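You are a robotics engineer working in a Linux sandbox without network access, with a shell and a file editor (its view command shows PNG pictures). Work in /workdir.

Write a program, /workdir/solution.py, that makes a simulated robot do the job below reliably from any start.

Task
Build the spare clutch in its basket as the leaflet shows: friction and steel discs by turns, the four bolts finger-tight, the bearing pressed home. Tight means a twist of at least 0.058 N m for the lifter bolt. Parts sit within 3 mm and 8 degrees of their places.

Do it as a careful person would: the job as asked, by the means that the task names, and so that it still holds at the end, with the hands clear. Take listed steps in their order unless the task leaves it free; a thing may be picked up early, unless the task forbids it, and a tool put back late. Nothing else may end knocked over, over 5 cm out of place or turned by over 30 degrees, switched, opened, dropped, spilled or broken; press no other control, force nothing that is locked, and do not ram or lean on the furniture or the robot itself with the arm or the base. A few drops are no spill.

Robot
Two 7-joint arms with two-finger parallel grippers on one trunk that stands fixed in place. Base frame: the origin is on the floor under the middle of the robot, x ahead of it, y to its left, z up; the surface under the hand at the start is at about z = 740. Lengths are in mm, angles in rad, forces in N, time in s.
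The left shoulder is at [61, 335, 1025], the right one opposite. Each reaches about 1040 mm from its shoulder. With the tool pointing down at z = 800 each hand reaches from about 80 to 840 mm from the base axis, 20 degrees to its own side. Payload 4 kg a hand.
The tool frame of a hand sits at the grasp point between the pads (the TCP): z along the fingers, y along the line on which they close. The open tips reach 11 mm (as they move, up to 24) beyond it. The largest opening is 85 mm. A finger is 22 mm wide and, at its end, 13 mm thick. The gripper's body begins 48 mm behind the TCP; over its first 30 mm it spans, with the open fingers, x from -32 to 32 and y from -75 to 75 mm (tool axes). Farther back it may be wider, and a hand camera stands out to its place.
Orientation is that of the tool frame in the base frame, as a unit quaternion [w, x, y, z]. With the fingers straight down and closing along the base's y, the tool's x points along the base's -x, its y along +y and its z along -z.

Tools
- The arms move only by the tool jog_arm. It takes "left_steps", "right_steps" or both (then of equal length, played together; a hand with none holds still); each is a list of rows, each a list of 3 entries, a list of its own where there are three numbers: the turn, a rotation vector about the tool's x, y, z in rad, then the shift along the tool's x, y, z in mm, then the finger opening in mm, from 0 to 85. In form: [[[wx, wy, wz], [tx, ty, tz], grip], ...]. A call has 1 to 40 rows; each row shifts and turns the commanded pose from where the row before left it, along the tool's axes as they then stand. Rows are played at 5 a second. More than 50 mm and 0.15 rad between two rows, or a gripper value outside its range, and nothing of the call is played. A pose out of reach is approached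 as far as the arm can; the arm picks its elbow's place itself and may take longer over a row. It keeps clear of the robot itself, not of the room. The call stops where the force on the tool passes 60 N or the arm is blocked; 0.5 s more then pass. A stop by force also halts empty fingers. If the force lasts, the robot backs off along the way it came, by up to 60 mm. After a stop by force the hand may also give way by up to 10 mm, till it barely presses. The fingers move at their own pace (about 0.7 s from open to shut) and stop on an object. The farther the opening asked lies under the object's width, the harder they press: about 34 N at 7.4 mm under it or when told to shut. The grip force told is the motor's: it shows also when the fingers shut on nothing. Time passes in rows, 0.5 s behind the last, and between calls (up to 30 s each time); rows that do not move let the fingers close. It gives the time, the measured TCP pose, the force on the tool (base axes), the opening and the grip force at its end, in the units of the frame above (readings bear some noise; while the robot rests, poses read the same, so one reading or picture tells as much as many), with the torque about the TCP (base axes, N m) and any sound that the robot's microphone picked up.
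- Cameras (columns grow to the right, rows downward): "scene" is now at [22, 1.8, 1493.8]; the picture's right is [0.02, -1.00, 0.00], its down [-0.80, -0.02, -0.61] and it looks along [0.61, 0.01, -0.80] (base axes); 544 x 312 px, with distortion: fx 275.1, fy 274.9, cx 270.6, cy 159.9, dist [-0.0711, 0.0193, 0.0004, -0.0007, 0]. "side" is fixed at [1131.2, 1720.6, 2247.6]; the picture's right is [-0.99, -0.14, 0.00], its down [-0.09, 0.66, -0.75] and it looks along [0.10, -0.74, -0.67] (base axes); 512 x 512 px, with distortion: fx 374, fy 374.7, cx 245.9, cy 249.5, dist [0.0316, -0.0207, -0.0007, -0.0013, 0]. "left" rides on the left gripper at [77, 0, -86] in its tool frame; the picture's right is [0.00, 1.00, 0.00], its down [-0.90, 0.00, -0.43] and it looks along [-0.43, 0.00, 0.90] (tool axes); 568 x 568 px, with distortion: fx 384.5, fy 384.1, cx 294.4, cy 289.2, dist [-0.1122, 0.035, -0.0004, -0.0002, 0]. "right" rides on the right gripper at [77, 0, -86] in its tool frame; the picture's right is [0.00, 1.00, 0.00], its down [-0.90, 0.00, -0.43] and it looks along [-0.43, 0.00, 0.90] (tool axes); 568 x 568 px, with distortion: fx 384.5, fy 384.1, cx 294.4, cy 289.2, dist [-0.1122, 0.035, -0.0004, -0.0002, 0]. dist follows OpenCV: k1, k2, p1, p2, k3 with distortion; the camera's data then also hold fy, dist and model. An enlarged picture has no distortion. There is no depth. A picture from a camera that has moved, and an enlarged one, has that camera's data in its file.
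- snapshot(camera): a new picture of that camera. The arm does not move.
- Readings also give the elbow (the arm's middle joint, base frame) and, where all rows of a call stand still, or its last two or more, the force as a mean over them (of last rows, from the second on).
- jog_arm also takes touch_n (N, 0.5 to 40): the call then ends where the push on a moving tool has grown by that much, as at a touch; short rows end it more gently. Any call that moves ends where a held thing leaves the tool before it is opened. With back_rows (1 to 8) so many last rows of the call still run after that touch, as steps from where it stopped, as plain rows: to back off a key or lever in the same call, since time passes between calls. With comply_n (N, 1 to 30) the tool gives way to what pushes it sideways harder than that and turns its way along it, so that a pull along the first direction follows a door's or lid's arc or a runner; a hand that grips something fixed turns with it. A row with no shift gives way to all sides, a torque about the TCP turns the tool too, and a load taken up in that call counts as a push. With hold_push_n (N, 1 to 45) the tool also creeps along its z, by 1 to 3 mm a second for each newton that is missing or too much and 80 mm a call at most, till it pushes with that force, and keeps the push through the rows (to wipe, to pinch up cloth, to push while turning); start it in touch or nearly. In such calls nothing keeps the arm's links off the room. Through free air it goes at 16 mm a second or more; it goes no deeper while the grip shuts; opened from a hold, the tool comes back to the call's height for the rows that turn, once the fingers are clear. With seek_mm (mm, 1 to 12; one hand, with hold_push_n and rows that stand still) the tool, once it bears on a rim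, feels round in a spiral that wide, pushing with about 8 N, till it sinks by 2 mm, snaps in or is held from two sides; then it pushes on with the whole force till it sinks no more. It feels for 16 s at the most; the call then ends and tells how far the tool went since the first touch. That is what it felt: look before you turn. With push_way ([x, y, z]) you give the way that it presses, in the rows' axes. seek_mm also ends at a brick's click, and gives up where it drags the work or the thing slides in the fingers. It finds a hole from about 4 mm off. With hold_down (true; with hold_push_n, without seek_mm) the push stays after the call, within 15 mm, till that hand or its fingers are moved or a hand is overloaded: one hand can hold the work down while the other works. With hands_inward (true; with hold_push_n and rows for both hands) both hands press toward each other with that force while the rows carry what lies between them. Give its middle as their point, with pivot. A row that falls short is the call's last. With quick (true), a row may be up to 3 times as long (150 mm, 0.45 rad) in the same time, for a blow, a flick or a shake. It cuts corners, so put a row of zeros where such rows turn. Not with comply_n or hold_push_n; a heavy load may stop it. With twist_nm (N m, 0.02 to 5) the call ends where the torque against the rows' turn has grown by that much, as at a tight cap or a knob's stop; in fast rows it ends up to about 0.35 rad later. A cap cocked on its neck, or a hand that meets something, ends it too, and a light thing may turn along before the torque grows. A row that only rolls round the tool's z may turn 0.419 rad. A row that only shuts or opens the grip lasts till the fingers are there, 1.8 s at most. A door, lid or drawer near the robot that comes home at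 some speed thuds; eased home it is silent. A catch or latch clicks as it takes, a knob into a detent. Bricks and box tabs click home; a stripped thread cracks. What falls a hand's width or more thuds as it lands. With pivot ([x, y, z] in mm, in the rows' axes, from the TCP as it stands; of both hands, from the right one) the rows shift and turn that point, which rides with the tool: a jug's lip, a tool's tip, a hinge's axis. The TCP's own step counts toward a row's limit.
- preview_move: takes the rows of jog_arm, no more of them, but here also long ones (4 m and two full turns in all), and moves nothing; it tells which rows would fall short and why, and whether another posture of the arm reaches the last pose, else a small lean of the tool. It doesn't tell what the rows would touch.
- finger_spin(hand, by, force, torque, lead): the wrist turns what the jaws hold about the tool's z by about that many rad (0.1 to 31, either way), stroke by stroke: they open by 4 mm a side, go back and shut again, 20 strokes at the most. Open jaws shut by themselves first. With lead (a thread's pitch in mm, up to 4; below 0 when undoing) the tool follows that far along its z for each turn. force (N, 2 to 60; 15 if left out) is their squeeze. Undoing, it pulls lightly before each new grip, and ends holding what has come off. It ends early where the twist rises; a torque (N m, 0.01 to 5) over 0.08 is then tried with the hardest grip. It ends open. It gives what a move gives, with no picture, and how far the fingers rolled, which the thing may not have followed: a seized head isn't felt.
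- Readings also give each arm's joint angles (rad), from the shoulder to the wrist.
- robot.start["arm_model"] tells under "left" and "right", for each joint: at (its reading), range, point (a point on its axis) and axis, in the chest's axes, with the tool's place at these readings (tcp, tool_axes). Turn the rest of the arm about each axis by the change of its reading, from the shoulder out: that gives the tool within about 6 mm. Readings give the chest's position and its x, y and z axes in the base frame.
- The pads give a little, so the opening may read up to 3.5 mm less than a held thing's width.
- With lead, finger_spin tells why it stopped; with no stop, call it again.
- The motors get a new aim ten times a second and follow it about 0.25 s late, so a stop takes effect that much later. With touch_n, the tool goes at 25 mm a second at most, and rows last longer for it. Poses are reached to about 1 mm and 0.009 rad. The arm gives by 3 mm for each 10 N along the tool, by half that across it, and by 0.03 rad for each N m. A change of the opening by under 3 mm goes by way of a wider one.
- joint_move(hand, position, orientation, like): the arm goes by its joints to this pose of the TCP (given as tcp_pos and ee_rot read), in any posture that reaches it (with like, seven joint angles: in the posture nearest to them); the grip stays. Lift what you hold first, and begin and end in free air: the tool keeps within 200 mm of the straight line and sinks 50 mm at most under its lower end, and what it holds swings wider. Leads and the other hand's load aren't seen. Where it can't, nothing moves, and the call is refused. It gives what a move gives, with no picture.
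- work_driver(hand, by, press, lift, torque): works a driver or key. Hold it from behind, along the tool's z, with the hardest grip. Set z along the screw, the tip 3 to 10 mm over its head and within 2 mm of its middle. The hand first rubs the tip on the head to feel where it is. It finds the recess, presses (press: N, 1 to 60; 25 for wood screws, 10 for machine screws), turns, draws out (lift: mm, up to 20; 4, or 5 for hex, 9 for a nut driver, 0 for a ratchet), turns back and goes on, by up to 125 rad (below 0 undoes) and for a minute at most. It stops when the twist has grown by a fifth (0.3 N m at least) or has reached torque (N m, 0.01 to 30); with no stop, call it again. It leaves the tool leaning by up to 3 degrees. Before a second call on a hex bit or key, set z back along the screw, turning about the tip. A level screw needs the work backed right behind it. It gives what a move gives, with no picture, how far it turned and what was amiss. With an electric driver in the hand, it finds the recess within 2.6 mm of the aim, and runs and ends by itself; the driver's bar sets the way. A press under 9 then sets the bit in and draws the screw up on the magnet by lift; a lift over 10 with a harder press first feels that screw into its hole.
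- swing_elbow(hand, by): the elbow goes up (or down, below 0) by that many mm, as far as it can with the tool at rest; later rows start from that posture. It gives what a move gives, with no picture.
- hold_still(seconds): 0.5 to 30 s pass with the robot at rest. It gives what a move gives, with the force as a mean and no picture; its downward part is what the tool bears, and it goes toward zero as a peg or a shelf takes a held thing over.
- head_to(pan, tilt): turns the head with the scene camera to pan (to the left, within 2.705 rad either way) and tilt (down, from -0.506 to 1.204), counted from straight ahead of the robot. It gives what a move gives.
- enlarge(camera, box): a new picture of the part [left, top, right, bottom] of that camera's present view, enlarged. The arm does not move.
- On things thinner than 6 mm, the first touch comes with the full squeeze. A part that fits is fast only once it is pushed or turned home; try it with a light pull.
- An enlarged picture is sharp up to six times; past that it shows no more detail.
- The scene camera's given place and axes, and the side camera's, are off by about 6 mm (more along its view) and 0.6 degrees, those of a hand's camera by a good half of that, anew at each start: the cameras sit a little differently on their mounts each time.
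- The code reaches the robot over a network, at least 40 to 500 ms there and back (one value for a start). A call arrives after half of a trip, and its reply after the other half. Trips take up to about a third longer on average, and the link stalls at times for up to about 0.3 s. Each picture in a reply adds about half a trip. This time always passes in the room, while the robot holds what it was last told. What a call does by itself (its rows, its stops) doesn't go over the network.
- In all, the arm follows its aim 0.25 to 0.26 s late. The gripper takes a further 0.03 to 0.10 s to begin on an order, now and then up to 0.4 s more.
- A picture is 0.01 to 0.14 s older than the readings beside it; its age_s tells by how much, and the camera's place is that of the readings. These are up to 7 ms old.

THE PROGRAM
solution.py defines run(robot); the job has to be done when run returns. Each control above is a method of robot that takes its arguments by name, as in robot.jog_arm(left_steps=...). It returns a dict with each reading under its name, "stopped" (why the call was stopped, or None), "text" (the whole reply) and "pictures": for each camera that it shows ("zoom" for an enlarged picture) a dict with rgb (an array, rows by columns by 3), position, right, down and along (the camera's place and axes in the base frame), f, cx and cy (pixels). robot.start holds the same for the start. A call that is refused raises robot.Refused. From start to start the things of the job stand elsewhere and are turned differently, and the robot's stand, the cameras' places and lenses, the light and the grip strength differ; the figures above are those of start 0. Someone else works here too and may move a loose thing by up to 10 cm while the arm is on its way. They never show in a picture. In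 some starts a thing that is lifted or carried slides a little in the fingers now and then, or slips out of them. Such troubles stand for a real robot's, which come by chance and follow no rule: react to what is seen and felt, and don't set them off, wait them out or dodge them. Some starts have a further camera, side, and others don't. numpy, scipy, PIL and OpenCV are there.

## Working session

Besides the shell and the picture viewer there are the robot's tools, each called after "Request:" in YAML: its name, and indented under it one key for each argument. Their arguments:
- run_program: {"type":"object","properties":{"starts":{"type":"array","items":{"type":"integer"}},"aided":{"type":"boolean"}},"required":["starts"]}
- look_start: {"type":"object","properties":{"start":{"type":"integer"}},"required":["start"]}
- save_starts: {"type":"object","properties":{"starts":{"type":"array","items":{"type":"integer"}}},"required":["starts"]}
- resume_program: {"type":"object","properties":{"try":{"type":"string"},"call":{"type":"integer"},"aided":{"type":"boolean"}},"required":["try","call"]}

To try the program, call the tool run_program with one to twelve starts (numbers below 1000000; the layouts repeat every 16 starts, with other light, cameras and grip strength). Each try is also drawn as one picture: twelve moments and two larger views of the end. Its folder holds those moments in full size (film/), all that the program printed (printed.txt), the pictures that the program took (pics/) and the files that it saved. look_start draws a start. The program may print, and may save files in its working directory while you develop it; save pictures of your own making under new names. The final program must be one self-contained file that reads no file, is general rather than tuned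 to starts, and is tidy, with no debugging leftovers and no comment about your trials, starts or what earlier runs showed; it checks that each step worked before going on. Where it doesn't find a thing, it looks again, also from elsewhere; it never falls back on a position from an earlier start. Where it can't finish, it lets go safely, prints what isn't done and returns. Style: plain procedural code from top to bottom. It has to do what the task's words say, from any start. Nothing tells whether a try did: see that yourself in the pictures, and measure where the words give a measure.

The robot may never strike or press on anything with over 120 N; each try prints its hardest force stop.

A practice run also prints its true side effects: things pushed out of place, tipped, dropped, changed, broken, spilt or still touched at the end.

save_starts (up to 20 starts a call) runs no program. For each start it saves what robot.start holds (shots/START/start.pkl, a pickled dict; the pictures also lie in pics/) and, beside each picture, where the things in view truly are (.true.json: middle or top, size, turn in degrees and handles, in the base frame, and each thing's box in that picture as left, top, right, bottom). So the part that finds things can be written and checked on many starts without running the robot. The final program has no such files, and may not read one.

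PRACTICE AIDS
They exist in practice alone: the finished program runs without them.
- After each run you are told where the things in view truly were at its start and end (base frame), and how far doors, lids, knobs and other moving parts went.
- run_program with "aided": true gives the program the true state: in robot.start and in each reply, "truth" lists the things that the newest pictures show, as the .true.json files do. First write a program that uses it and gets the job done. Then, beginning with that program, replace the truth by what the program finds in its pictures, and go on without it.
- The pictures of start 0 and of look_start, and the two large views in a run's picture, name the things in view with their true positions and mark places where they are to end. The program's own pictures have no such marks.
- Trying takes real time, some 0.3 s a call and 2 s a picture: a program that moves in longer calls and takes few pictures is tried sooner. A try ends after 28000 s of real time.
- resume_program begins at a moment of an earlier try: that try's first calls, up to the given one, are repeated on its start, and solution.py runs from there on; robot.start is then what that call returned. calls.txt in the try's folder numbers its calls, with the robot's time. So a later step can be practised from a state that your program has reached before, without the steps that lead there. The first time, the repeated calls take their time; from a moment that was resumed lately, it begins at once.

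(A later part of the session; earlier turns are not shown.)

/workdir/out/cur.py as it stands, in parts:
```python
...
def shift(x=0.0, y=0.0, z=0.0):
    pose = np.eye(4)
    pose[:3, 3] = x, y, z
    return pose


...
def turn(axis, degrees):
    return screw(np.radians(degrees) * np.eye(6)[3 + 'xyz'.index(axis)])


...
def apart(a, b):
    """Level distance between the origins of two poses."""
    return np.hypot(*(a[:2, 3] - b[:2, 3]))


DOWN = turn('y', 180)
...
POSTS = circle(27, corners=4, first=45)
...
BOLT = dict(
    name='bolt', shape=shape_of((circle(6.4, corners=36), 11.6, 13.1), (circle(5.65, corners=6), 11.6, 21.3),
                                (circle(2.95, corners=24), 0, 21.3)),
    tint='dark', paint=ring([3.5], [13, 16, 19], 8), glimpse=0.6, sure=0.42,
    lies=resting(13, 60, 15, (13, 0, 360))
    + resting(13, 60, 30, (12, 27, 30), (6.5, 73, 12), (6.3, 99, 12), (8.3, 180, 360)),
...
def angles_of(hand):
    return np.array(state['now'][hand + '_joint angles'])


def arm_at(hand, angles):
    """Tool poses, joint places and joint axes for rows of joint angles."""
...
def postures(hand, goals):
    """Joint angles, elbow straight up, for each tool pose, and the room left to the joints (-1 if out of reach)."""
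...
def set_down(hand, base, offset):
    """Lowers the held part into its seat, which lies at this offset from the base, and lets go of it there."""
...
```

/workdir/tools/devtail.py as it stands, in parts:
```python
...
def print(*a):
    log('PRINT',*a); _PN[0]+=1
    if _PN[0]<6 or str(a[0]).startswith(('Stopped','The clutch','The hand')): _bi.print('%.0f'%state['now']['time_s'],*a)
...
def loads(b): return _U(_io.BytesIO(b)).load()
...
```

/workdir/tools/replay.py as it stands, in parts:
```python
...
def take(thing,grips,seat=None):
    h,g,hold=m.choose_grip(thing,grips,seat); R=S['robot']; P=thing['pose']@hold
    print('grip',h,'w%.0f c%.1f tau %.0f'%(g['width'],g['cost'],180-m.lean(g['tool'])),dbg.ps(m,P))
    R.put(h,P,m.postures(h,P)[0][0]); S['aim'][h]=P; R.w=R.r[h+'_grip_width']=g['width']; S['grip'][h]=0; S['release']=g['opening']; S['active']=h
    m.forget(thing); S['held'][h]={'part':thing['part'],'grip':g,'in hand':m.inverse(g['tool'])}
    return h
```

```bash
cd /workdir; cat > out/t15.py <<'E'
import sys; sys.path.insert(0,'/workdir/tools'); from replay import *
v=at('023_start74',73); h='right'
th=[t for t in S['things'] if t['part'] is m.BOLT and m.apart(t['pose'],m.shift(345,-142))<10][0]; th['views']=[v]
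base=[t for t in S['built'] if t['part'] is m.LIFTER][0]; off=m.shift(*m.POSTS[1],1.7)
take(th,m.BOLT['grips'],base['pose']@off)
R=S['robot']; jm=R.joint_move
def j2(hand,position,orientation,like):
    q=np.linspace(m.angles_of(hand),like,6); T,pl,_=m.arm_at(hand,q)
    for k in range(6): print('      q',q[k].round(2),'elbow',pl[k,3].round(),'wrist',pl[k,5].round(),'tcp',T[k,:3,3].round())
    return jm(hand,position,orientation,like)
R.joint_move=j2
m.line_up=lambda *a:sys.exit()
m.set_down(h,base,off)
E
python out/t15.py
```

```text
grip right w10 c-0.5 tau 90 (331.4 -165.6 765.3 h58.8 l4.5)
   jog right (331.4 -165.6 825.3 h58.8 l4.5) 0.23060020139104553
      q [ 0.5   0.38  0.    2.3  -0.1   0.4  -2.52] elbow [ 199. -260. 1415.] wrist [ 319. -187. 1134.] tcp [ 331. -166.  825.]
      q [ 0.56  0.38  0.    2.25 -0.09  0.45 -2.6 ] elbow [ 194. -252. 1416.] wrist [ 322. -164. 1143.] tcp [ 334. -142.  834.]
      q [ 0.62  0.37  0.    2.2  -0.07  0.5  -2.67] elbow [ 188. -245. 1416.] wrist [ 322. -140. 1152.] tcp [ 334. -118.  844.]
      q [ 0.68  0.37  0.    2.14 -0.06  0.56 -2.75] elbow [ 182. -238. 1417.] wrist [ 321. -116. 1162.] tcp [332. -95. 854.]
      q [ 0.74  0.37  0.    2.09 -0.04  0.61 -2.82] elbow [ 175. -232. 1417.] wrist [ 317.  -92. 1173.] tcp [328. -71. 865.]
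      q [ 0.8   0.36  0.    2.04 -0.03  0.66 -2.9 ] elbow [ 168. -226. 1418.] wrist [ 310.  -69. 1185.] tcp [323. -48. 877.]
   jm right (323.5 -48.3 877.7 h58.8 l4.5) dq [ 0.3 -0.   0.  -0.3  0.1  0.3 -0.4] q [ 0.8  0.4  0.   2.  -0.   0.7 -2.9] off 7 sink 0
      q [ 0.8   0.36  0.    2.04 -0.03  0.66 -2.9 ] elbow [ 168. -226. 1418.] wrist [ 310.  -69. 1185.] tcp [323. -48. 877.]
      q [ 0.72  0.55  0.    2.11 -0.42  0.89 -2.85] elbow [ 228. -190. 1384.] wrist [ 334.  -89. 1107.] tcp [192. -83. 832.]
      q [ 0.63  0.73  0.    2.18 -0.81  1.12 -2.8 ] elbow [ 288. -169. 1340.] wrist [ 343. -120. 1034.] tcp [ 99. -50. 857.]
      q [ 0.55  0.91  0.    2.25 -1.2   1.34 -2.76] elbow [ 345. -162. 1284.] wrist [ 337. -159.  970.] tcp [ 97.  23. 902.]
      q [ 0.46  1.09  0.    2.32 -1.59  1.57 -2.71] elbow [ 395. -168. 1221.] wrist [ 318. -200.  918.] tcp [185.  80. 916.]
      q [ 0.38  1.27  0.    2.4  -1.98  1.8  -2.67] elbow [ 435. -186. 1151.] wrist [ 287. -238.  878.] tcp [314.  70. 878.]
   jm right (314.7 69.5 879.0 h-94.9 l90.0) dq [-0.4  0.9  0.   0.4 -2.   1.1  0.2] q [ 0.4  1.3  0.   2.4 -2.   1.8 -2.7] off 234 sink 45
```

View /workdir/runs/023_start74/film/09_882s.png

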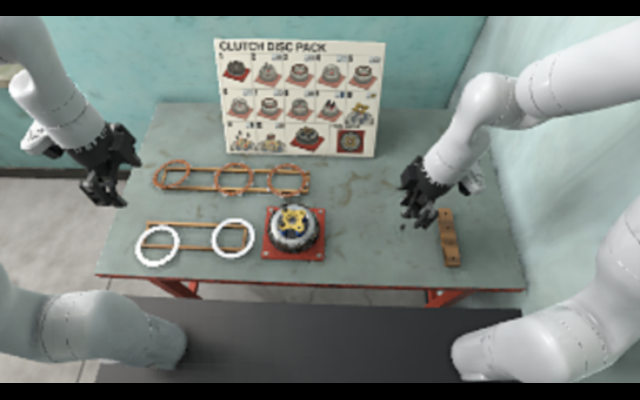

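```bash
cd /workdir; cat > out/t15.py <<'E'
import sys,glob; sys.path.insert(0,'/workdir/tools'); from replay import *
v=at('023_start74',73); h='right'; wall=S['bench'][1,3]-568
for p,hd,l in (((318.8,-84.9,882.5),-92,89.1),((420.5,-175.7,865.3),-112,63.4),((469.5,-214,877),-112,80),((388.8,-192.3,832.3),-176,50.3)):
  for s in (1,-1):
    P=m.shift(*p)@m.turn('z',hd)@m.DOWN@m.turn('y',s*l); q,room=m.postures(h,P); T,pl,_=m.arm_at(h,q)
    print(p,s,q[0].round(2),room.round(2),'elbow',pl[0,3].round(),'gap %.0f'%(pl[0,3,1]-wall),'mid',pl[0,2].round(),'wrist',pl[0,5].round())
for run in ('022_start58','023_start74','019_start42','022_start52','022_start54'):
    g=[]
    for f in glob.glob('/workdir/runs/%s/v*.pkl'%run):
        s=dbg.loads(m,f)['state']
        if 'bench' in s: g.append((s['now']['right_elbow'][1]-s['bench'][1,3]+568,f[-7:-4]))
    print(run,[('%.0f'%a,b) for a,b in sorted(g)[:6]])
E
python out/t15.py
```

```text
(318.8, -84.9, 882.5) 1 [-0.26  1.22  0.    2.38 -1.38  1.46 -2.69] [0.15] elbow [ 441. -436. 1170.] gap 62 mid [ 248. -392. 1097.] wrist [ 308. -394.  887.]
(318.8, -84.9, 882.5) -1 [1.12 1.33 0.   1.09 0.53 2.2  0.34] [-0.16] elbow [ 244.   35. 1124.] gap 532 mid [ 160. -151. 1074.] wrist [330. 224. 887.]
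(420.5, -175.7, 865.3) 1 [-0.38  0.8   0.    2.42 -1.61  1.11 -3.05] [0.01] elbow [ 338. -448. 1317.] gap 49 mid [ 196. -397. 1171.] wrist [ 317. -432. 1004.]
(420.5, -175.7, 865.3) -1 [0.72 1.12 0.   1.15 0.44 1.9  0.37] [0.14] elbow [ 348.  -83. 1207.] gap 414 mid [ 210. -213. 1116.] wrist [ 524.   81. 1004.]
(469.5, -214, 877) 1 [-0.52  1.02  0.    2.18 -1.45  1.39 -3.08] [-0.02] elbow [ 369. -512. 1245.] gap -15 mid [ 210. -429. 1135.] wrist [ 355. -497.  931.]
(469.5, -214, 877) -1 [0.65 1.34 0.   0.89 0.66 2.17 0.51] [-0.13] elbow [ 389.  -87. 1123.] gap 410 mid [ 230. -216. 1074.] wrist [584.  69. 931.]
(388.8, -192.3, 832.3) 1 [0.92 0.88 0.   2.84 2.5  1.31 2.7 ] [-0.31] elbow [ 261.  -75. 1293.] gap 422 mid [ 168. -208. 1159.] wrist [ 151. -209. 1030.]
(388.8, -192.3, 832.3) -1 [ 0.26  1.02  0.    1.31 -0.15  1.68 -0.14] [0.36] elbow [ 407. -242. 1246.] gap 255 mid [ 236. -295. 1135.] wrist [ 626. -176. 1030.]
022_start58 [('134', '078'), ('152', '018'), ('160', '001'), ('160', '002'), ('160', '003'), ('160', '004')]
023_start74 [('132', '040'), ('147', '052'), ('147', '018'), ('160', '051'), ('161', '010'), ('161', '065')]
019_start42 [('102', '094'), ('113', '098'), ('119', '202'), ('128', '198'), ('134', '176'), ('135', '097')]
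022_start52 [('137', '119'), ('153', '085'), ('156', '118'), ('170', '082'), ('173', '117'), ('184', '017')]
022_start54 [('154', '078'), ('172', '188'), ('177', '187'), ('186', '076'), ('186', '077'), ('189', '073')]
```

```bash
cd /workdir; sed -n '505,530p;555,580p' runs/023_start86/log.txt | grep -v likeness | cut -c1-200; sed -n '660,673p' runs/023_start102/log.txt | cut -c1-200;  sed -n '110,126p' runs/023_start72/log.txt | cut -c1-200
```

```text
  best_turn -> BOLT (565.8 -50.4 817.0 h13.9 l0.6) 0.70 T[[-1.3 -0.4] z[817.0, 839.0] y76.0 t0]
  seated -> BOLT (565.8 -50.4 817.0 h13.9 l0.6) seat (565.5 -50.9 817.1 h1.9 l0.0) in=True T[[-1.3 -0.4] z[817.0, 839.0] y76.0 t0]
RESULT BOLT ok 47 s
== call 295 t746 cpu159 install BOLT
    296 750 jm r (514.7 -343.1 894.0 h75 l0.1) w18.0/0 F[0 0 0] e[-0.3 -0.   0. ]   
    297 pic v080
  notice -> BOL(509.4 -369.0 740.7 h-4.7 l0.0)1.05 | 7 hints 
    298 760 jm r (502.4 -380.4 867.7 h-120 l10.0) w18.0/0 F[-1 -1  0] e[-0.3  0.1  0.3]   
    299 pic v081
  closer -> BOLT (509.7 -369.0 740.4 h-3.3 l0.1) 0.72 T[[-0.2 -0. ] z[740.0, 761.0] y-64.0 t0]
  find -> BOLT (509.7 -369.0 740.4 h-3.3 l0.1) T[[-0.2 -0. ] z[740.0, 761.0] y-64.0 t0]
  choose_grip -> right w10 c0.0 (509.8 -369.0 778.1 h-123 l0.1)
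    300 765 jm r (509.9 -369.0 823.1 h-123 l0.1) w18.0/0 F[ 0 -1  0] e[ 0.1 -0.  -0. ]   
    301 766 jog r (509.8 -369.0 823.3 h-124 l0.1) w24.1/0 F[0 0 0]   
    302 pic v082
  best_turn -> BOLT (509.5 -369.0 740.3 h-4.1 l0.1) 0.72 T[[-0.5 -0. ] z[740.0, 761.0] y-64.0 t0]
  choose_grip -> right w10 c0.0 (509.5 -369.0 778.1 h-124 l0.1)
    303 768 jm r (509.8 -368.9 823.3 h-124 l0.1) w24.1/0 F[-1  0  1] e[0.3 0.1 0.2]   
    304 771 jog r (509.7 -369.7 783.1 h-124 l0.1) w24.1/0 F[ 0 -1  0]   
    305 773 jog r (509.6 -368.5 778.3 h-124 l0.1) w24.1/0 F[ 0 -1  0]   
    306 774 jog r (509.7 -368.6 778.2 h-124 l0.1) w0.2/29 F[0 0 0]   
  TROUBLE in pick the fingers hold 0 mm instead of 10 mm
PRINT Trying again: the fingers hold 0 mm instead of 10 mm.
    307 776 jog r (509.7 -368.6 778.2 h-124 l0.1) w24.0/0 F[1 1 0]   
    308 778 jog r (509.5 -368.7 817.9 h-124 l0.1) w24.0/0 F[0 0 0]   
    309 780 jm r (509.7 -363.6 1036.4 h-90 l0.2) w24.0/0 F[0 1 0] e[0.  0.  0.7]   
DROP BOLT mid (590.5 -227.9 894.4 h92 l81.9)
PRINT Trying again: dropped by the harness.
    326 826 hold_still r (590.5 -227.9 894.4 h92 l81.8) w0.0/28 F[-1  0  1]   
    327 828 jog r (590.5 -227.9 894.4 h92 l81.8) w23.8/0 F[0 0 0]   
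    328 832 jm r (595.2 -226.4 1036.2 h-165 l0.0) w23.8/0 F[0 0 1] e[-0.1  0.2  0.5]   
    329 pic v087
  notice -> BOL(571.5 -138.6 748.8 h-56.5 l100.9)0.87 | 7 hints 
    330 837 jm r (559.4 -166.1 888.6 h-135 l0.2) w23.8/0 F[ 0  0 -1] e[ 0.4 -0.3 -0.9]   
    331 pic v088
  notice -> BOL(569.9 -140.3 745.3 h-48.4 l82.6)0.89 | 7 hints 
    332 846 jm r (580.5 -135.6 862.7 h75 l10.0) w23.8/0 F[0 0 0] e[ 0.1 -0.2 -0.1]   
    333 pic v089
  closer -> BOLT (570.1 -139.5 748.3 h-58.2 l100.5) 0.55 T[[-0.5  0.1] z[738.0, 755.0] y-143.0 t100]
  find -> BOLT (570.1 -139.5 748.3 h-58.2 l100.5) T[[-0.5  0.1] z[738.0, 755.0] y-143.0 t100]
  choose_grip -> right w10 c13.0 (587.9 -162.9 765.7 h127 l10.5)
    334 854 jm r (587.5 -162.9 818.5 h127 l10.4) w23.8/0 F[0 0 0] e[-0.4  0.  -0.2]   
    335 pic v090
  best_turn -> BOLT (570.5 -139.7 747.6 h-82.5 l99.7) 0.64 T[[-0.2 -0.2] z[738.0, 755.0] y-143.0 t100]
  choose_grip -> right w10 c13.0 (587.9 -163.1 765.4 h127 l9.7)
    336 857 jm r (587.2 -162.7 818.5 h127 l9.7) w23.8/0 F[0 0 1] e[-0.7  0.4 -0.2]   
    337 860 jog r (587.2 -163.4 770.8 h127 l9.7) w23.8/0 F[0 0 0]   
    338 862 jog r (588.2 -163.5 765.6 h127 l9.7) w23.8/0 F[-1  0  0] STOP stopped in row 8 (right hand): the force on the tool changed by as much as was asked  
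    339 869 jog r (591.3 -162.9 772.7 h127 l9.7) w0.2/14 F[ 0  0 11]   
  TROUBLE in pick the fingers hold 0 mm instead of 10 mm
PRINT Trying again: the fingers hold 0 mm instead of 10 mm.
    340 870 jog r (591.6 -162.8 772.2 h127 l9.9) w24.2/0 F[0 0 0]   
    382 877 jm r (923.3 -359.2 819.5 h151 l47.9) w18.0/0 F[0 0 1] e[-0.6  0.1  0. ]   
    383 878 jog r (923.3 -359.2 819.6 h151 l48.0) w41.9/0 F[0 0 0]   
    384 pic v107
  best_turn -> BEARING (935.4 -365.2 739.5 h0.3 l0.0) 0.70 
  choose_grip -> right w27 c17.6 (924.3 -358.9 766.3 h150 l48.0)
    385 882 jm r (924.8 -358.7 820.2 h150 l48.0) w41.9/0 F[ 0 -1  0] e[0.5 0.2 0.7]   
    386 885 jog r (924.0 -358.5 770.7 h150 l48.0) w41.9/0 F[-1  0  0]   
    387 886 jog r (924.0 -357.8 766.2 h150 l48.0) w41.9/0 F[0 1 1]   
    388 887 jm r (923.8 -359.0 766.4 h150 l48.0) w41.9/0 F[0 1 0] e[-0.5 -0.1  0.1]   
    389 889 jog r (924.1 -359.0 766.5 h151 l48.1) w0.0/27 F[-1  0  0] STOP stopped in row 4 (right hand): the held thing left the tool  
  TROUBLE in pick the fingers hold 0 mm instead of 27 mm
PRINT Trying again: the fingers hold 0 mm instead of 27 mm.
    390 890 jog r (924.3 -358.8 767.1 h150 l48.1) w41.7/0 F[0 0 0]   
    391 892 jog r (924.5 -357.6 820.1 h150 l48.1) w41.7/0 F[ 0 -1  1]   
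    70 199 jm r (720.0 -87.1 819.3 h95 l11.8) w72.3/0 F[0 1 0] e[ 0.1 -0.6  0.1]   
    71 200 jog r (719.6 -86.9 819.5 h95 l11.8) w42.3/0 F[1 0 0]   
    72 pic v029
  best_turn -> CENTRE (719.6 -84.6 739.6 h5.2 l0.0) 0.69 T[[-0.4  0.4] z[740.0, 764.0] y-85.0 t0]
  choose_grip -> right w26 c5.8 (719.7 -86.1 774.4 h95 l12.0)
    73 204 jm r (719.5 -85.8 819.6 h95 l11.8) w42.3/0 F[1 1 0] e[-0.2  0.3  0.4]   
    74 207 jog r (720.5 -86.4 779.6 h95 l11.8) w42.3/0 F[0 1 1]   
    75 209 jog r (720.4 -86.2 777.5 h95 l11.9) w42.3/0 F[ 0 -1  1] STOP stopped in row 4 (right hand): the force on the tool changed by as much as was asked  
    76 210 jog r (720.4 -85.5 777.8 h95 l11.8) w42.3/0 F[0 0 0]   
    77 212 jog r (720.6 -85.8 779.6 h95 l11.8) w0.0/30 F[-1  0  4]   
  TROUBLE in pick the fingers hold 0 mm instead of 26 mm
PRINT Trying again: the fingers hold 0 mm instead of 26 mm.
    78 213 jog r (720.4 -85.9 778.2 h95 l11.8) w42.2/0 F[0 0 0]   
    79 215 jog r (719.8 -87.1 817.4 h95 l11.7) w42.2/0 F[1 0 0]   
    80 217 jm r (639.8 -39.1 1019.3 h150 l20.1) w42.2/0 F[0 0 0] e[-0.2  0.4 -0.7]   
    81 pic v030
  notice -> CEN(713.6 -135.6 740.3 h6.6 l0.0)1.01 SPR(697.2 -220.0 740.3 h-0.1 l0.0)0.99 BEA(768.0 -262.3 740.4 h-0.3 l0.0)1.04 BOL(752.1 -216.9 761.7 h-32.4 l176.4)0.85 | 16 hints 
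```

```bash
cd /workdir; ls; wc -l src/*.py; cat src/10_head.py src/20_shapes.py src/25_parts.py
```

```text
__pycache__
out
pics
runs
shots
solution.py
src
start0
tools
   91 src/10_head.py
  102 src/20_shapes.py
  159 src/25_parts.py
  162 src/30_vision.py
  324 src/40_arm.py
  124 src/50_look.py
  273 src/55_find.py
  270 src/60_grasp.py
  190 src/70_job.py
 1695 total
"""Builds the spare clutch in its basket, in the order that the leaflet shows.

Lengths are in mm and poses are 4 x 4 matrices.  A part's own frame has its
origin in the middle of its underside and z along its axis; the bench frame is
the basket's, with its origin on the table top.
"""
import re

import cv2
import numpy as np
from scipy import fft
from scipy.optimize import least_squares
from scipy.spatial.transform import Rotation

HANDS = ('left', 'right')
state = {}


class Trouble(Exception):
    """A step did not work out."""


class NoWay(Trouble):
    """The arm cannot be brought to a pose."""


class NoGrip(Trouble):
    """No grip suits a part as it lies."""


# ---------------------------------------------------------------- poses

def shift(x=0.0, y=0.0, z=0.0):
    pose = np.eye(4)
    pose[:3, 3] = x, y, z
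    return pose


def screw(move):
    """The pose for a shift followed by a rotation vector, six numbers in all."""
    pose = shift(*move[:3])
    pose[:3, :3] = cv2.Rodrigues(np.array(move[3:6], float))[0]
    return pose


def turn(axis, degrees):
    return screw(np.radians(degrees) * np.eye(6)[3 + 'xyz'.index(axis)])


def inverse(pose):
    return np.linalg.inv(pose)


def moved(pose, points):
    return np.asarray(points, float) @ pose[:3, :3].T + pose[:3, 3]


def placed(pose, position):
    """The pose with its origin put at the position."""
    return shift(*(position - pose[:3, 3])) @ pose


def about(pose, move):
    """The pose shifted and turned along the base axes, about its own origin."""
    return placed(screw(move) @ pose, pose[:3, 3] + move[:3])


def rotation_vector(pose):
    return Rotation.from_matrix(pose[..., :3, :3]).as_rotvec()


def lean(pose):
    """Degrees between the pose's z and the vertical."""
    return np.degrees(np.arccos(np.clip(pose[2, 2], -1, 1)))


def heading(pose):
    return np.degrees(np.arctan2(pose[1, 0] - pose[0, 1], pose[0, 0] + pose[1, 1]))


def wrapped(degrees, period):
    return (degrees + period / 2) % period - period / 2


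def apart(a, b):
    """Level distance between the origins of two poses."""
    return np.hypot(*(a[:2, 3] - b[:2, 3]))


DOWN = turn('y', 180)


# ---------------------------------------------------------------- shapes

CELL = 0.2


def circle(radius, x=0.0, y=0.0, corners=72, first=0.0):
    angles = np.radians(first + np.arange(corners) * 360 / corners)
    return np.c_[x + radius * np.cos(angles), y + radius * np.sin(angles)]


def repeated(outline, times):
    """The closed outline that this piece makes when it is repeated round the axis."""
    piece = np.c_[outline, np.zeros(len(outline))]
    return np.vstack([moved(turn('z', 360 * k / times), piece)[:, :2] for k in range(times)])


def toothed(inner, outer, width, teeth):
    """A circle with square teeth (or slots, where outer is the smaller radius)."""
    root = np.arcsin(width / 2 / inner)
    angles = np.linspace(root, 2 * np.pi / teeth - root, 7)
    tip = np.sqrt(outer ** 2 - width ** 2 / 4)
    return repeated(np.vstack([[[tip, -width / 2], [tip, width / 2]],
                               inner * np.c_[np.cos(angles), np.sin(angles)]]), teeth)


def cells(shape, points):
    index = np.rint((points[..., :2] + shape['radius'] + 2) / CELL).astype(int)
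    index = np.clip(index, 0, len(shape['top']) - 1)
    return index[..., 1], index[..., 0]


def shape_of(*layers, dull=()):
    """Height maps and edges of a part, given as (outline, bottom, top) painted one over another.

    The layers whose numbers are in dull hide what is behind them but show no edges to rely on.
    """
    radius = max(np.hypot(*outline.T).max() for outline, _, _ in layers)
    size = int((2 * radius + 4) / CELL) + 1
    shape = dict(radius=radius, height=max(top for _, _, top in layers), walls=[], sights={},
                 bottom=np.full((size, size), 999, np.float32), top=np.full((size, size), -999, np.float32))
    for outline, bottom, top in layers:
        corners = [np.rint((outline + radius + 2) / CELL * 16).astype(np.int32)]
        cv2.fillPoly(shape['bottom'], corners, bottom if top > bottom else 999, shift=4)
        cv2.fillPoly(shape['top'], corners, top if top > bottom else -999, shift=4)
    shape['spacing'] = np.clip(radius / 25, 0.5, 2.0)
    rims = []
    for outline in [layer[0] for number, layer in enumerate(layers) if number not in dull]:
        sides = np.roll(outline, -1, 0) - outline
        run = np.r_[0, np.cumsum(np.hypot(*sides.T))]
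        at = np.arange(0.5, int(run[-1] / shape['spacing'])) * run[-1] / int(run[-1] / shape['spacing'])
        side = np.searchsorted(run, at) - 1
        along = sides[side] / np.hypot(*sides[side].T)[:, None]
        points = outline[side] + along * (at - run[side])[:, None]
        outward = 0.35 * np.c_[along[:, 1], -along[:, 0]]
        for face, sign in (('top', 1), ('bottom', -1)):
            inside, outside = (sign * shape[face][cells(shape, points + way * outward)] for way in (-1, 1))
            proud, sunk = np.maximum(inside, outside), np.minimum(inside, outside)
            for level, shows in ((proud, proud - sunk > 0.05), (sunk, (proud - sunk > 2.5) & (sunk > -999))):
                rims.append(np.c_[points, sign * level, along, 0 * level][shows])
        inside, outside = cells(shape, points - outward), cells(shape, points + outward)
        low, high = np.median(shape['bottom'][inside]), np.median(shape['top'][inside])
        around_low, around_high = np.median(shape['bottom'][outside]), np.median(shape['top'][outside])
        for start, end in {(max(low, around_high), high), (low, min(high, around_low))}:
            if end - start > 4:
                shape['walls'].append((outline, np.arange(start + 1, end - 0.5, shape['spacing'])))
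    shape['rims'] = np.vstack(rims)
    shape['top'] = cv2.erode(shape['top'], np.ones((3, 3)))
    shape['bottom'] = cv2.dilate(shape['bottom'], np.ones((3, 3)))
    return shape


def edges_seen(shape, eye):
    """Points and directions of the edges that show from the eye, all in the part's frame."""
    edges = [shape['rims']]
    for outline, levels in shape['walls']:
        side, sight = np.roll(outline, -1, 0) - outline, eye[:2] - outline
        facing = side[:, 0] * sight[:, 1] > side[:, 1] * sight[:, 0]
        for x, y in outline[facing != np.roll(facing, 1)]:
            edges.append([[x, y, z, 0, 0, 1] for z in levels])
    edges = np.vstack(edges)
    sight = eye - edges[:, :3]
    sight /= np.linalg.norm(sight, axis=1, keepdims=True)
    depth = np.where(sight[:, 2] > 0, shape['height'] - edges[:, 2], edges[:, 2])
    length = np.clip(depth / (np.abs(sight[:, 2]) + 1e-6), 1, 2 * shape['radius'] + shape['height'])
    probes = edges[:, None, :3] + sight[:, None] * np.linspace(0.7, length, 22).T[..., None]
    cell = cells(shape, probes)
    covered = (probes[..., 2] < shape['top'][cell] - 0.1) & (probes[..., 2] > shape['bottom'][cell] + 0.1)
    shown = ~covered.any(1) & (np.abs((sight * edges[:, 3:]).sum(1)) < 0.97)
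    across = np.linalg.svd(eye[None])[2][1:]
    spots = np.rint(sight[shown] @ across.T * np.linalg.norm(eye) / shape['spacing']) @ [1, 4096]
    edges = edges[shown][np.unique(spots, return_index=True)[1]]
    return edges[:, :3], edges[:, 3:]



def edges_roughly_seen(shape, eye):
    """The edges that show from about that way, worked out once for each way."""
    way = tuple(np.rint(12 * eye / np.linalg.norm(eye)))
    if way not in shape['sights']:
        shape['sights'][way] = edges_seen(shape, 22 * np.array(way))
    return shape['sights'][way]


# ---------------------------------------------------------------- the parts

def ring(radii, levels, corners=36):
    return np.vstack([np.c_[circle(radius, corners=corners), np.full(corners, level)]
                      for radius in radii for level in levels])


def resting(middle, period, step, *ways):
    """Poses of a part at rest, for ways given as (height of its middle, lean, degrees between headings)."""
    return [shift(z=height) @ turn('z', toward) @ turn('y', slope) @ turn('z', yaw) @ shift(z=-middle)
            for height, slope, between in ways for toward in range(0, 360, between) for yaw in range(0, period, step)]


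def tumbled(middle, period, step, slopes, between):
    """Poses of a part with its middle at the origin that lean every way by these slopes."""
    counts = [max(1, round(360 * np.sin(np.radians(slope)) / between)) for slope in slopes]
    return resting(middle, period, step, *[(0, slope, -(-360 // count)) for slope, count in zip(slopes, counts)])


def tip_reach(opening):
    """How far the fingertips stand out beyond the TCP."""
    return np.sqrt(57 ** 2 - (opening / 2 - 6) ** 2) - 33


def grips(widths, tips, tilts, slides=(0,), rises=(0,), yaws=(0,), climb=0, sinks=(0,), cost=0, steepest=180):
    """Ways to hold a part, with the openings (holding, taking, letting go) in widths.

    The fingertips' middle is at one of the poses in tips, turned by a yaw about the part's axis or raised a little.
    The hand is tilted about the line on which it closes, which makes the tips climb, slid along the pads and sunk in.
    The grips serve for a part that leans by no more than steepest.
    """
    width, opening, release = widths
    return [dict(width=width, opening=opening, release=release, steepest=steepest,
                 cost=cost + 0.25 * abs(tilt) + 0.8 * abs(slide) + 0.3 * abs(yaw) + 2 * rise ** 2 - sink,
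                 tool=turn('z', yaw) @ tip @ shift(z=rise + climb * np.tan(np.radians(abs(tilt))))
                 @ DOWN @ turn('y', tilt) @ shift(slide, 0, sink - tip_reach(width)))
            for tip in tips for tilt in either_way(*tilts) for slide in either_way(*slides)
            for yaw in either_way(*yaws) for rise in rises for sink in sinks]


def either_way(*amounts):
    return sorted({*amounts, *(-amount for amount in amounts)}, key=abs)


def at_posts(radius, bottom, top):
    return [(circle(radius, x, y, 24), bottom, top) for x, y in POSTS]


POSTS = circle(27, corners=4, first=45)
TILTS, SLIDES = (0, 12, 24, 36, 48), (0, 3.5, 7)
RED, ORANGE, SEAL, GOLD, BLUE = (1, -0.27), (1, -0.02), (1, -0.17), (1, 0.34), (-1, 0.0)
LEAFLET = shift(243) @ turn('y', 29)
FOOT = np.array([[70, -75], [70, 75], [-70, 75], [-70, -75]])
LOBE = np.vstack([[[21, 0]], circle(9.45, *POSTS[0], corners=24, first=-22.5)[:10]])
CENTRE_LAYERS = (circle(52), 11, 13.7), (circle(39.1), 0, 4), (circle(13.2), 0, 24), (circle(8.6), 0, 0)
ON_RACK = (13, 0, 360), (1, 0, 360), (8, 9, 45)

# What is known of each part:
#   shape, tint, paint   its edges, its colour and the points that show the colour
#   glimpse, sure        the score that is worth a closer look, and the support that shows it in its seat
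#   lies, tumbles        the poses in which it may lie on the table, and those in which it may land elsewhere
#   props                leaning poses from which it tips over right side up
#   tubes                (x, y, inner, outer, bottom, top) that fill it, as an obstacle
#   period, two_ended    the degrees after which it looks the same, and whether it does so upside down
#   grips, makeshifts    the ways to hold it for its seat, and further ones that will do to move it aside
#   entry, drop          the height over the bench at which it enters, and how far over its seat it may be let go
#   play, lean           how far beside its seat and how slanted it may end
BASKET = dict(
    shape=shape_of((FOOT, 0, 6), (circle(66), 0, 30), (circle(60), 0, 60), (circle(52), 0, 38),
                   (circle(8.25), 0, 57.5), (circle(6.7), 0, 59.5),
                   *[(circle(5.7, x, y, 6, 30), 0, 10.7) for x in (-59, 59) for y in (-64, 64)], dull=(1, 2, 3)),
    tint=RED, paint=np.array([[x, y, 6] for x in range(-66, 67, 6) for y in range(-72, 73, 6) if np.hypot(x, y) > 72]),
    tubes=[(0, 0, 0, 67, 0, 38), (0, 0, 54, 59, 0, 60), (0, 0, 0, 8.3, 0, 60)])
PLATE = dict(
    name='four-post plate',
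    shape=shape_of((circle(52), 0, 5), (circle(8.6), 0, 0), *at_posts(5.5, 0, 40), *at_posts(3, 0, 25)),
    tint=None, paint=ring([48], [5]), glimpse=0.3, sure=0.55,
    lies=resting(20, 90, 6, (20, 0, 360)), tumbles=tumbled(20, 90, 23, (0, 10, 20, 30), 11),
    tubes=[(0, 0, 0, 52, 0, 5)] + [(x, y, 0, 5.5, 0, 40) for x, y in POSTS], period=90,
    grips=grips((65, 78, 72), [shift(z=22) @ turn('z', 45)], TILTS[:4]),
    makeshifts=grips((49, 80, 70), [shift(z=22)], TILTS, yaws=(0, 15, 30)),
    entry=60, drop=0, play=2.4, lean=2.5)
FRICTION = dict(
    name='friction disc', shape=shape_of((toothed(53, 58, 11, 8), 0, 3), (circle(43.1), 0, 0)),
    tint=ORANGE, paint=ring([46, 50], [3]), glimpse=0.8, sure=0.42,
    lies=resting(1.5, 45, 9, *ON_RACK), tumbles=tumbled(1.5, 45, 23, range(0, 61, 10), 11),
    tubes=[(0, 0, 43, 58, 0, 3)], period=45,
    grips=grips((15, 24, 21), [shift(0, y, -4) for y in (-50, 50)], (0, 8, 16, 24), rises=(0, 2, 4.2),
                yaws=(0, 4, 8, 12), climb=-4),
    makeshifts=grips((12, 26, 22), [shift(0, y, 0) for y in (-49, 49)], TILTS, yaws=(0, 11, 22), sinks=(1, 4)),
    entry=60, drop=26, play=2.4, lean=2.5)
STEEL = dict(
    name='steel disc', shape=shape_of((circle(53), 0, 1.6), (circle(42.5), 0, 0)),
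    tint=None, paint=ring([48], [1.6]), glimpse=0.3, sure=0.42,
    lies=resting(0.8, 15, 15, *ON_RACK), tumbles=tumbled(0.8, 15, 15, range(0, 61, 7), 8),
    tubes=[(0, 0, 42.5, 53, 0, 1.6)], period=15,
    grips=grips((10.7, 21, 17), [shift(0, y, -3) for y in (-47.5, 47.5)], (0, 6, 12, 18), rises=(0, 1.6, 3.2),
                yaws=(0, 5), climb=-4),
    makeshifts=grips((10.7, 21, 17), [shift(0, y, 0) for y in (-47.5, 47.5)], TILTS[2:], sinks=(1, 4)),
    entry=60, drop=22, play=2.4, lean=2.5)
CENTRE = dict(
    name='clutch centre', shape=shape_of(*CENTRE_LAYERS, *at_posts(6.25, 0, 0)),
    tint=None, paint=ring([46], [14]), glimpse=0.3, sure=0.55,
    lies=resting(12, 90, 6, (12, 0, 360)), tumbles=tumbled(12, 90, 23, range(0, 61, 10), 11),
    tubes=[(0, 0, 0, 52, 0, 4), (0, 0, 39, 52, 0, 14), (0, 0, 0, 13.2, 0, 24)], period=90,
    grips=grips((26.5, 42, 34), [shift(z=10)], TILTS[:4], SLIDES, climb=5),
    makeshifts=grips((26.5, 38, 34), [shift(z=12)], TILTS, yaws=(0, 15, 30, 45), climb=5),
    entry=78, drop=3, play=2.4, lean=2.5)
CORE = dict(shape=shape_of(*CENTRE_LAYERS, *at_posts(5.5, 0, 34), *at_posts(3, 0, 19)), tubes=[], period=90)
SPRING = dict(
    name='spring', shape=shape_of((circle(8.85, corners=36), 0, 32), (circle(6.4, corners=36), 0, 0)),
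    tint=BLUE, paint=ring([7.5], [4, 12, 20, 28], 12), glimpse=0.8, sure=0.42,
    lies=resting(16, 15, 15, (16, 0, 360), (9, 90, 10)), tumbles=tumbled(16, 15, 15, range(0, 91, 15), 15),
    tubes=[(0, 0, 0, 9, 0, 32)], period=15, two_ended=True,
    grips=grips((17.5, 32, 24), [shift(z=22)], TILTS, SLIDES, (0, 2.5))
    + grips((17.5, 28, 24), [shift(z=26)], (60, 75, 90), sinks=(4, 7), cost=12),
    makeshifts=grips((17.5, 24, 24), [shift(z=z) for z in (16, 24, 32)], range(0, 91, 15), sinks=(3, 6)),
    entry=78, drop=14, play=2.4, lean=7)
LIFTER = dict(
    name='lifter plate',
    shape=shape_of((repeated(LOBE, 4), 5, 9), (circle(17), 0, 9), (circle(14.9), 0, 3), (circle(10), 0, 0),
                   *at_posts(3.45, 0, 0)),
    tint=GOLD, paint=np.vstack([ring([18], [9], 16), ring([33], [9], 8)[1::2]]), glimpse=0.8, sure=0.68,
    lies=resting(4.5, 90, 6, (4.5, 0, 360), (4.5, 180, 360)), props=resting(4.5, 90, 45, (30, 45, 30), (34, 60, 30)),
    tumbles=tumbled(4.5, 90, 15, (0, 15, 30, 45, 135, 150, 165, 180), 16),
    tubes=[(0, 0, 0, 18, 0, 9)] + [(k * x, k * y, 0, r, 5, 9) for x, y in POSTS for k, r in ((1, 9.5), (0.6, 13))],
    period=90,
    grips=grips((51.3, 66, 60), [shift(z=2.5)], (0, 6, 12))
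    + grips((72, 84, 80), [shift(z=3.5) @ turn('z', 45)], TILTS, SLIDES, climb=3, cost=6),
    makeshifts=grips((71, 84, 80), [shift(z=3.5) @ turn('z', 45)], (*TILTS, 60), SLIDES, yaws=(0, 8), climb=3)
    + grips((49, 66, 60), [shift(z=3.5)], TILTS, SLIDES, yaws=(0, 15), climb=3, cost=40)
    + grips((72, 84, 80), [shift(z=7) @ DOWN @ turn('z', 45)], (60,), (10,), sinks=(3,), cost=20),
    entry=80, drop=1, play=1.4, lean=3.5)
BOLT = dict(
    name='bolt', shape=shape_of((circle(6.4, corners=36), 11.6, 13.1), (circle(5.65, corners=6), 11.6, 21.3),
                                (circle(2.95, corners=24), 0, 21.3)),
    tint='dark', paint=ring([3.5], [13, 16, 19], 8), glimpse=0.6, sure=0.42,
    lies=resting(13, 60, 15, (13, 0, 360))
    + resting(13, 60, 30, (12, 27, 30), (6.5, 73, 12), (6.3, 99, 12), (8.3, 180, 360)),
    tumbles=tumbled(10.6, 60, 60, range(0, 181, 20), 18),
    tubes=[(0, 0, 0, 6.4, 0, 13.1), (0, 0, 0, 5.7, 0, 21.3)], period=60,
    grips=grips((10, 24, 18), [shift(z=13.8)], TILTS, SLIDES, (0, 2.5), (0, 15, 30), climb=3.5, steepest=65)
    + grips((10, 24, 18), [shift(z=25.7)], (73, 82, 90), sinks=(3, 5, 7), cost=-20)
    + grips((10, 24, 18), [shift(z=25.7)], (90,), sinks=(1.5,), cost=-8),
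    makeshifts=grips((10, 20, 18), [shift(z=z) for z in (6, 16, 24)], range(0, 151, 15), yaws=(0, 20), sinks=(3,))
    + grips((10, 17, 17), [shift(z=z) for z in (4, 17)], range(45, 136, 15), (8,), yaws=(0, 20), sinks=(2,), cost=20),
    entry=84, drop=1.5, play=2.4, lean=12)
BEARING = dict(
    name='bearing',
    shape=shape_of((circle(13.8), 0, 8), (circle(11.5), 0, 7.7), (circle(8.2), 0, 8), (circle(6), 0, 0)),
    tint=SEAL, paint=ring([9.8], [8], 24), glimpse=0.8, sure=0.42,
    lies=resting(4, 15, 15, (4, 0, 360)), tumbles=tumbled(4, 15, 15, range(0, 91, 15), 15),
    tubes=[(0, 0, 0, 14, 0, 8)], period=15, two_ended=True,
    grips=grips((27, 42, 34), [shift(z=2.5)], TILTS, SLIDES, climb=3),
    makeshifts=grips((27, 36, 34), [shift(z=z) for z in (4, 8)], range(0, 91, 15), SLIDES, sinks=(3,)),
    entry=84, drop=2, play=2.4, lean=25)
PARTS = CENTRE, PLATE, FRICTION, STEEL, LIFTER, SPRING, BEARING, BOLT
```

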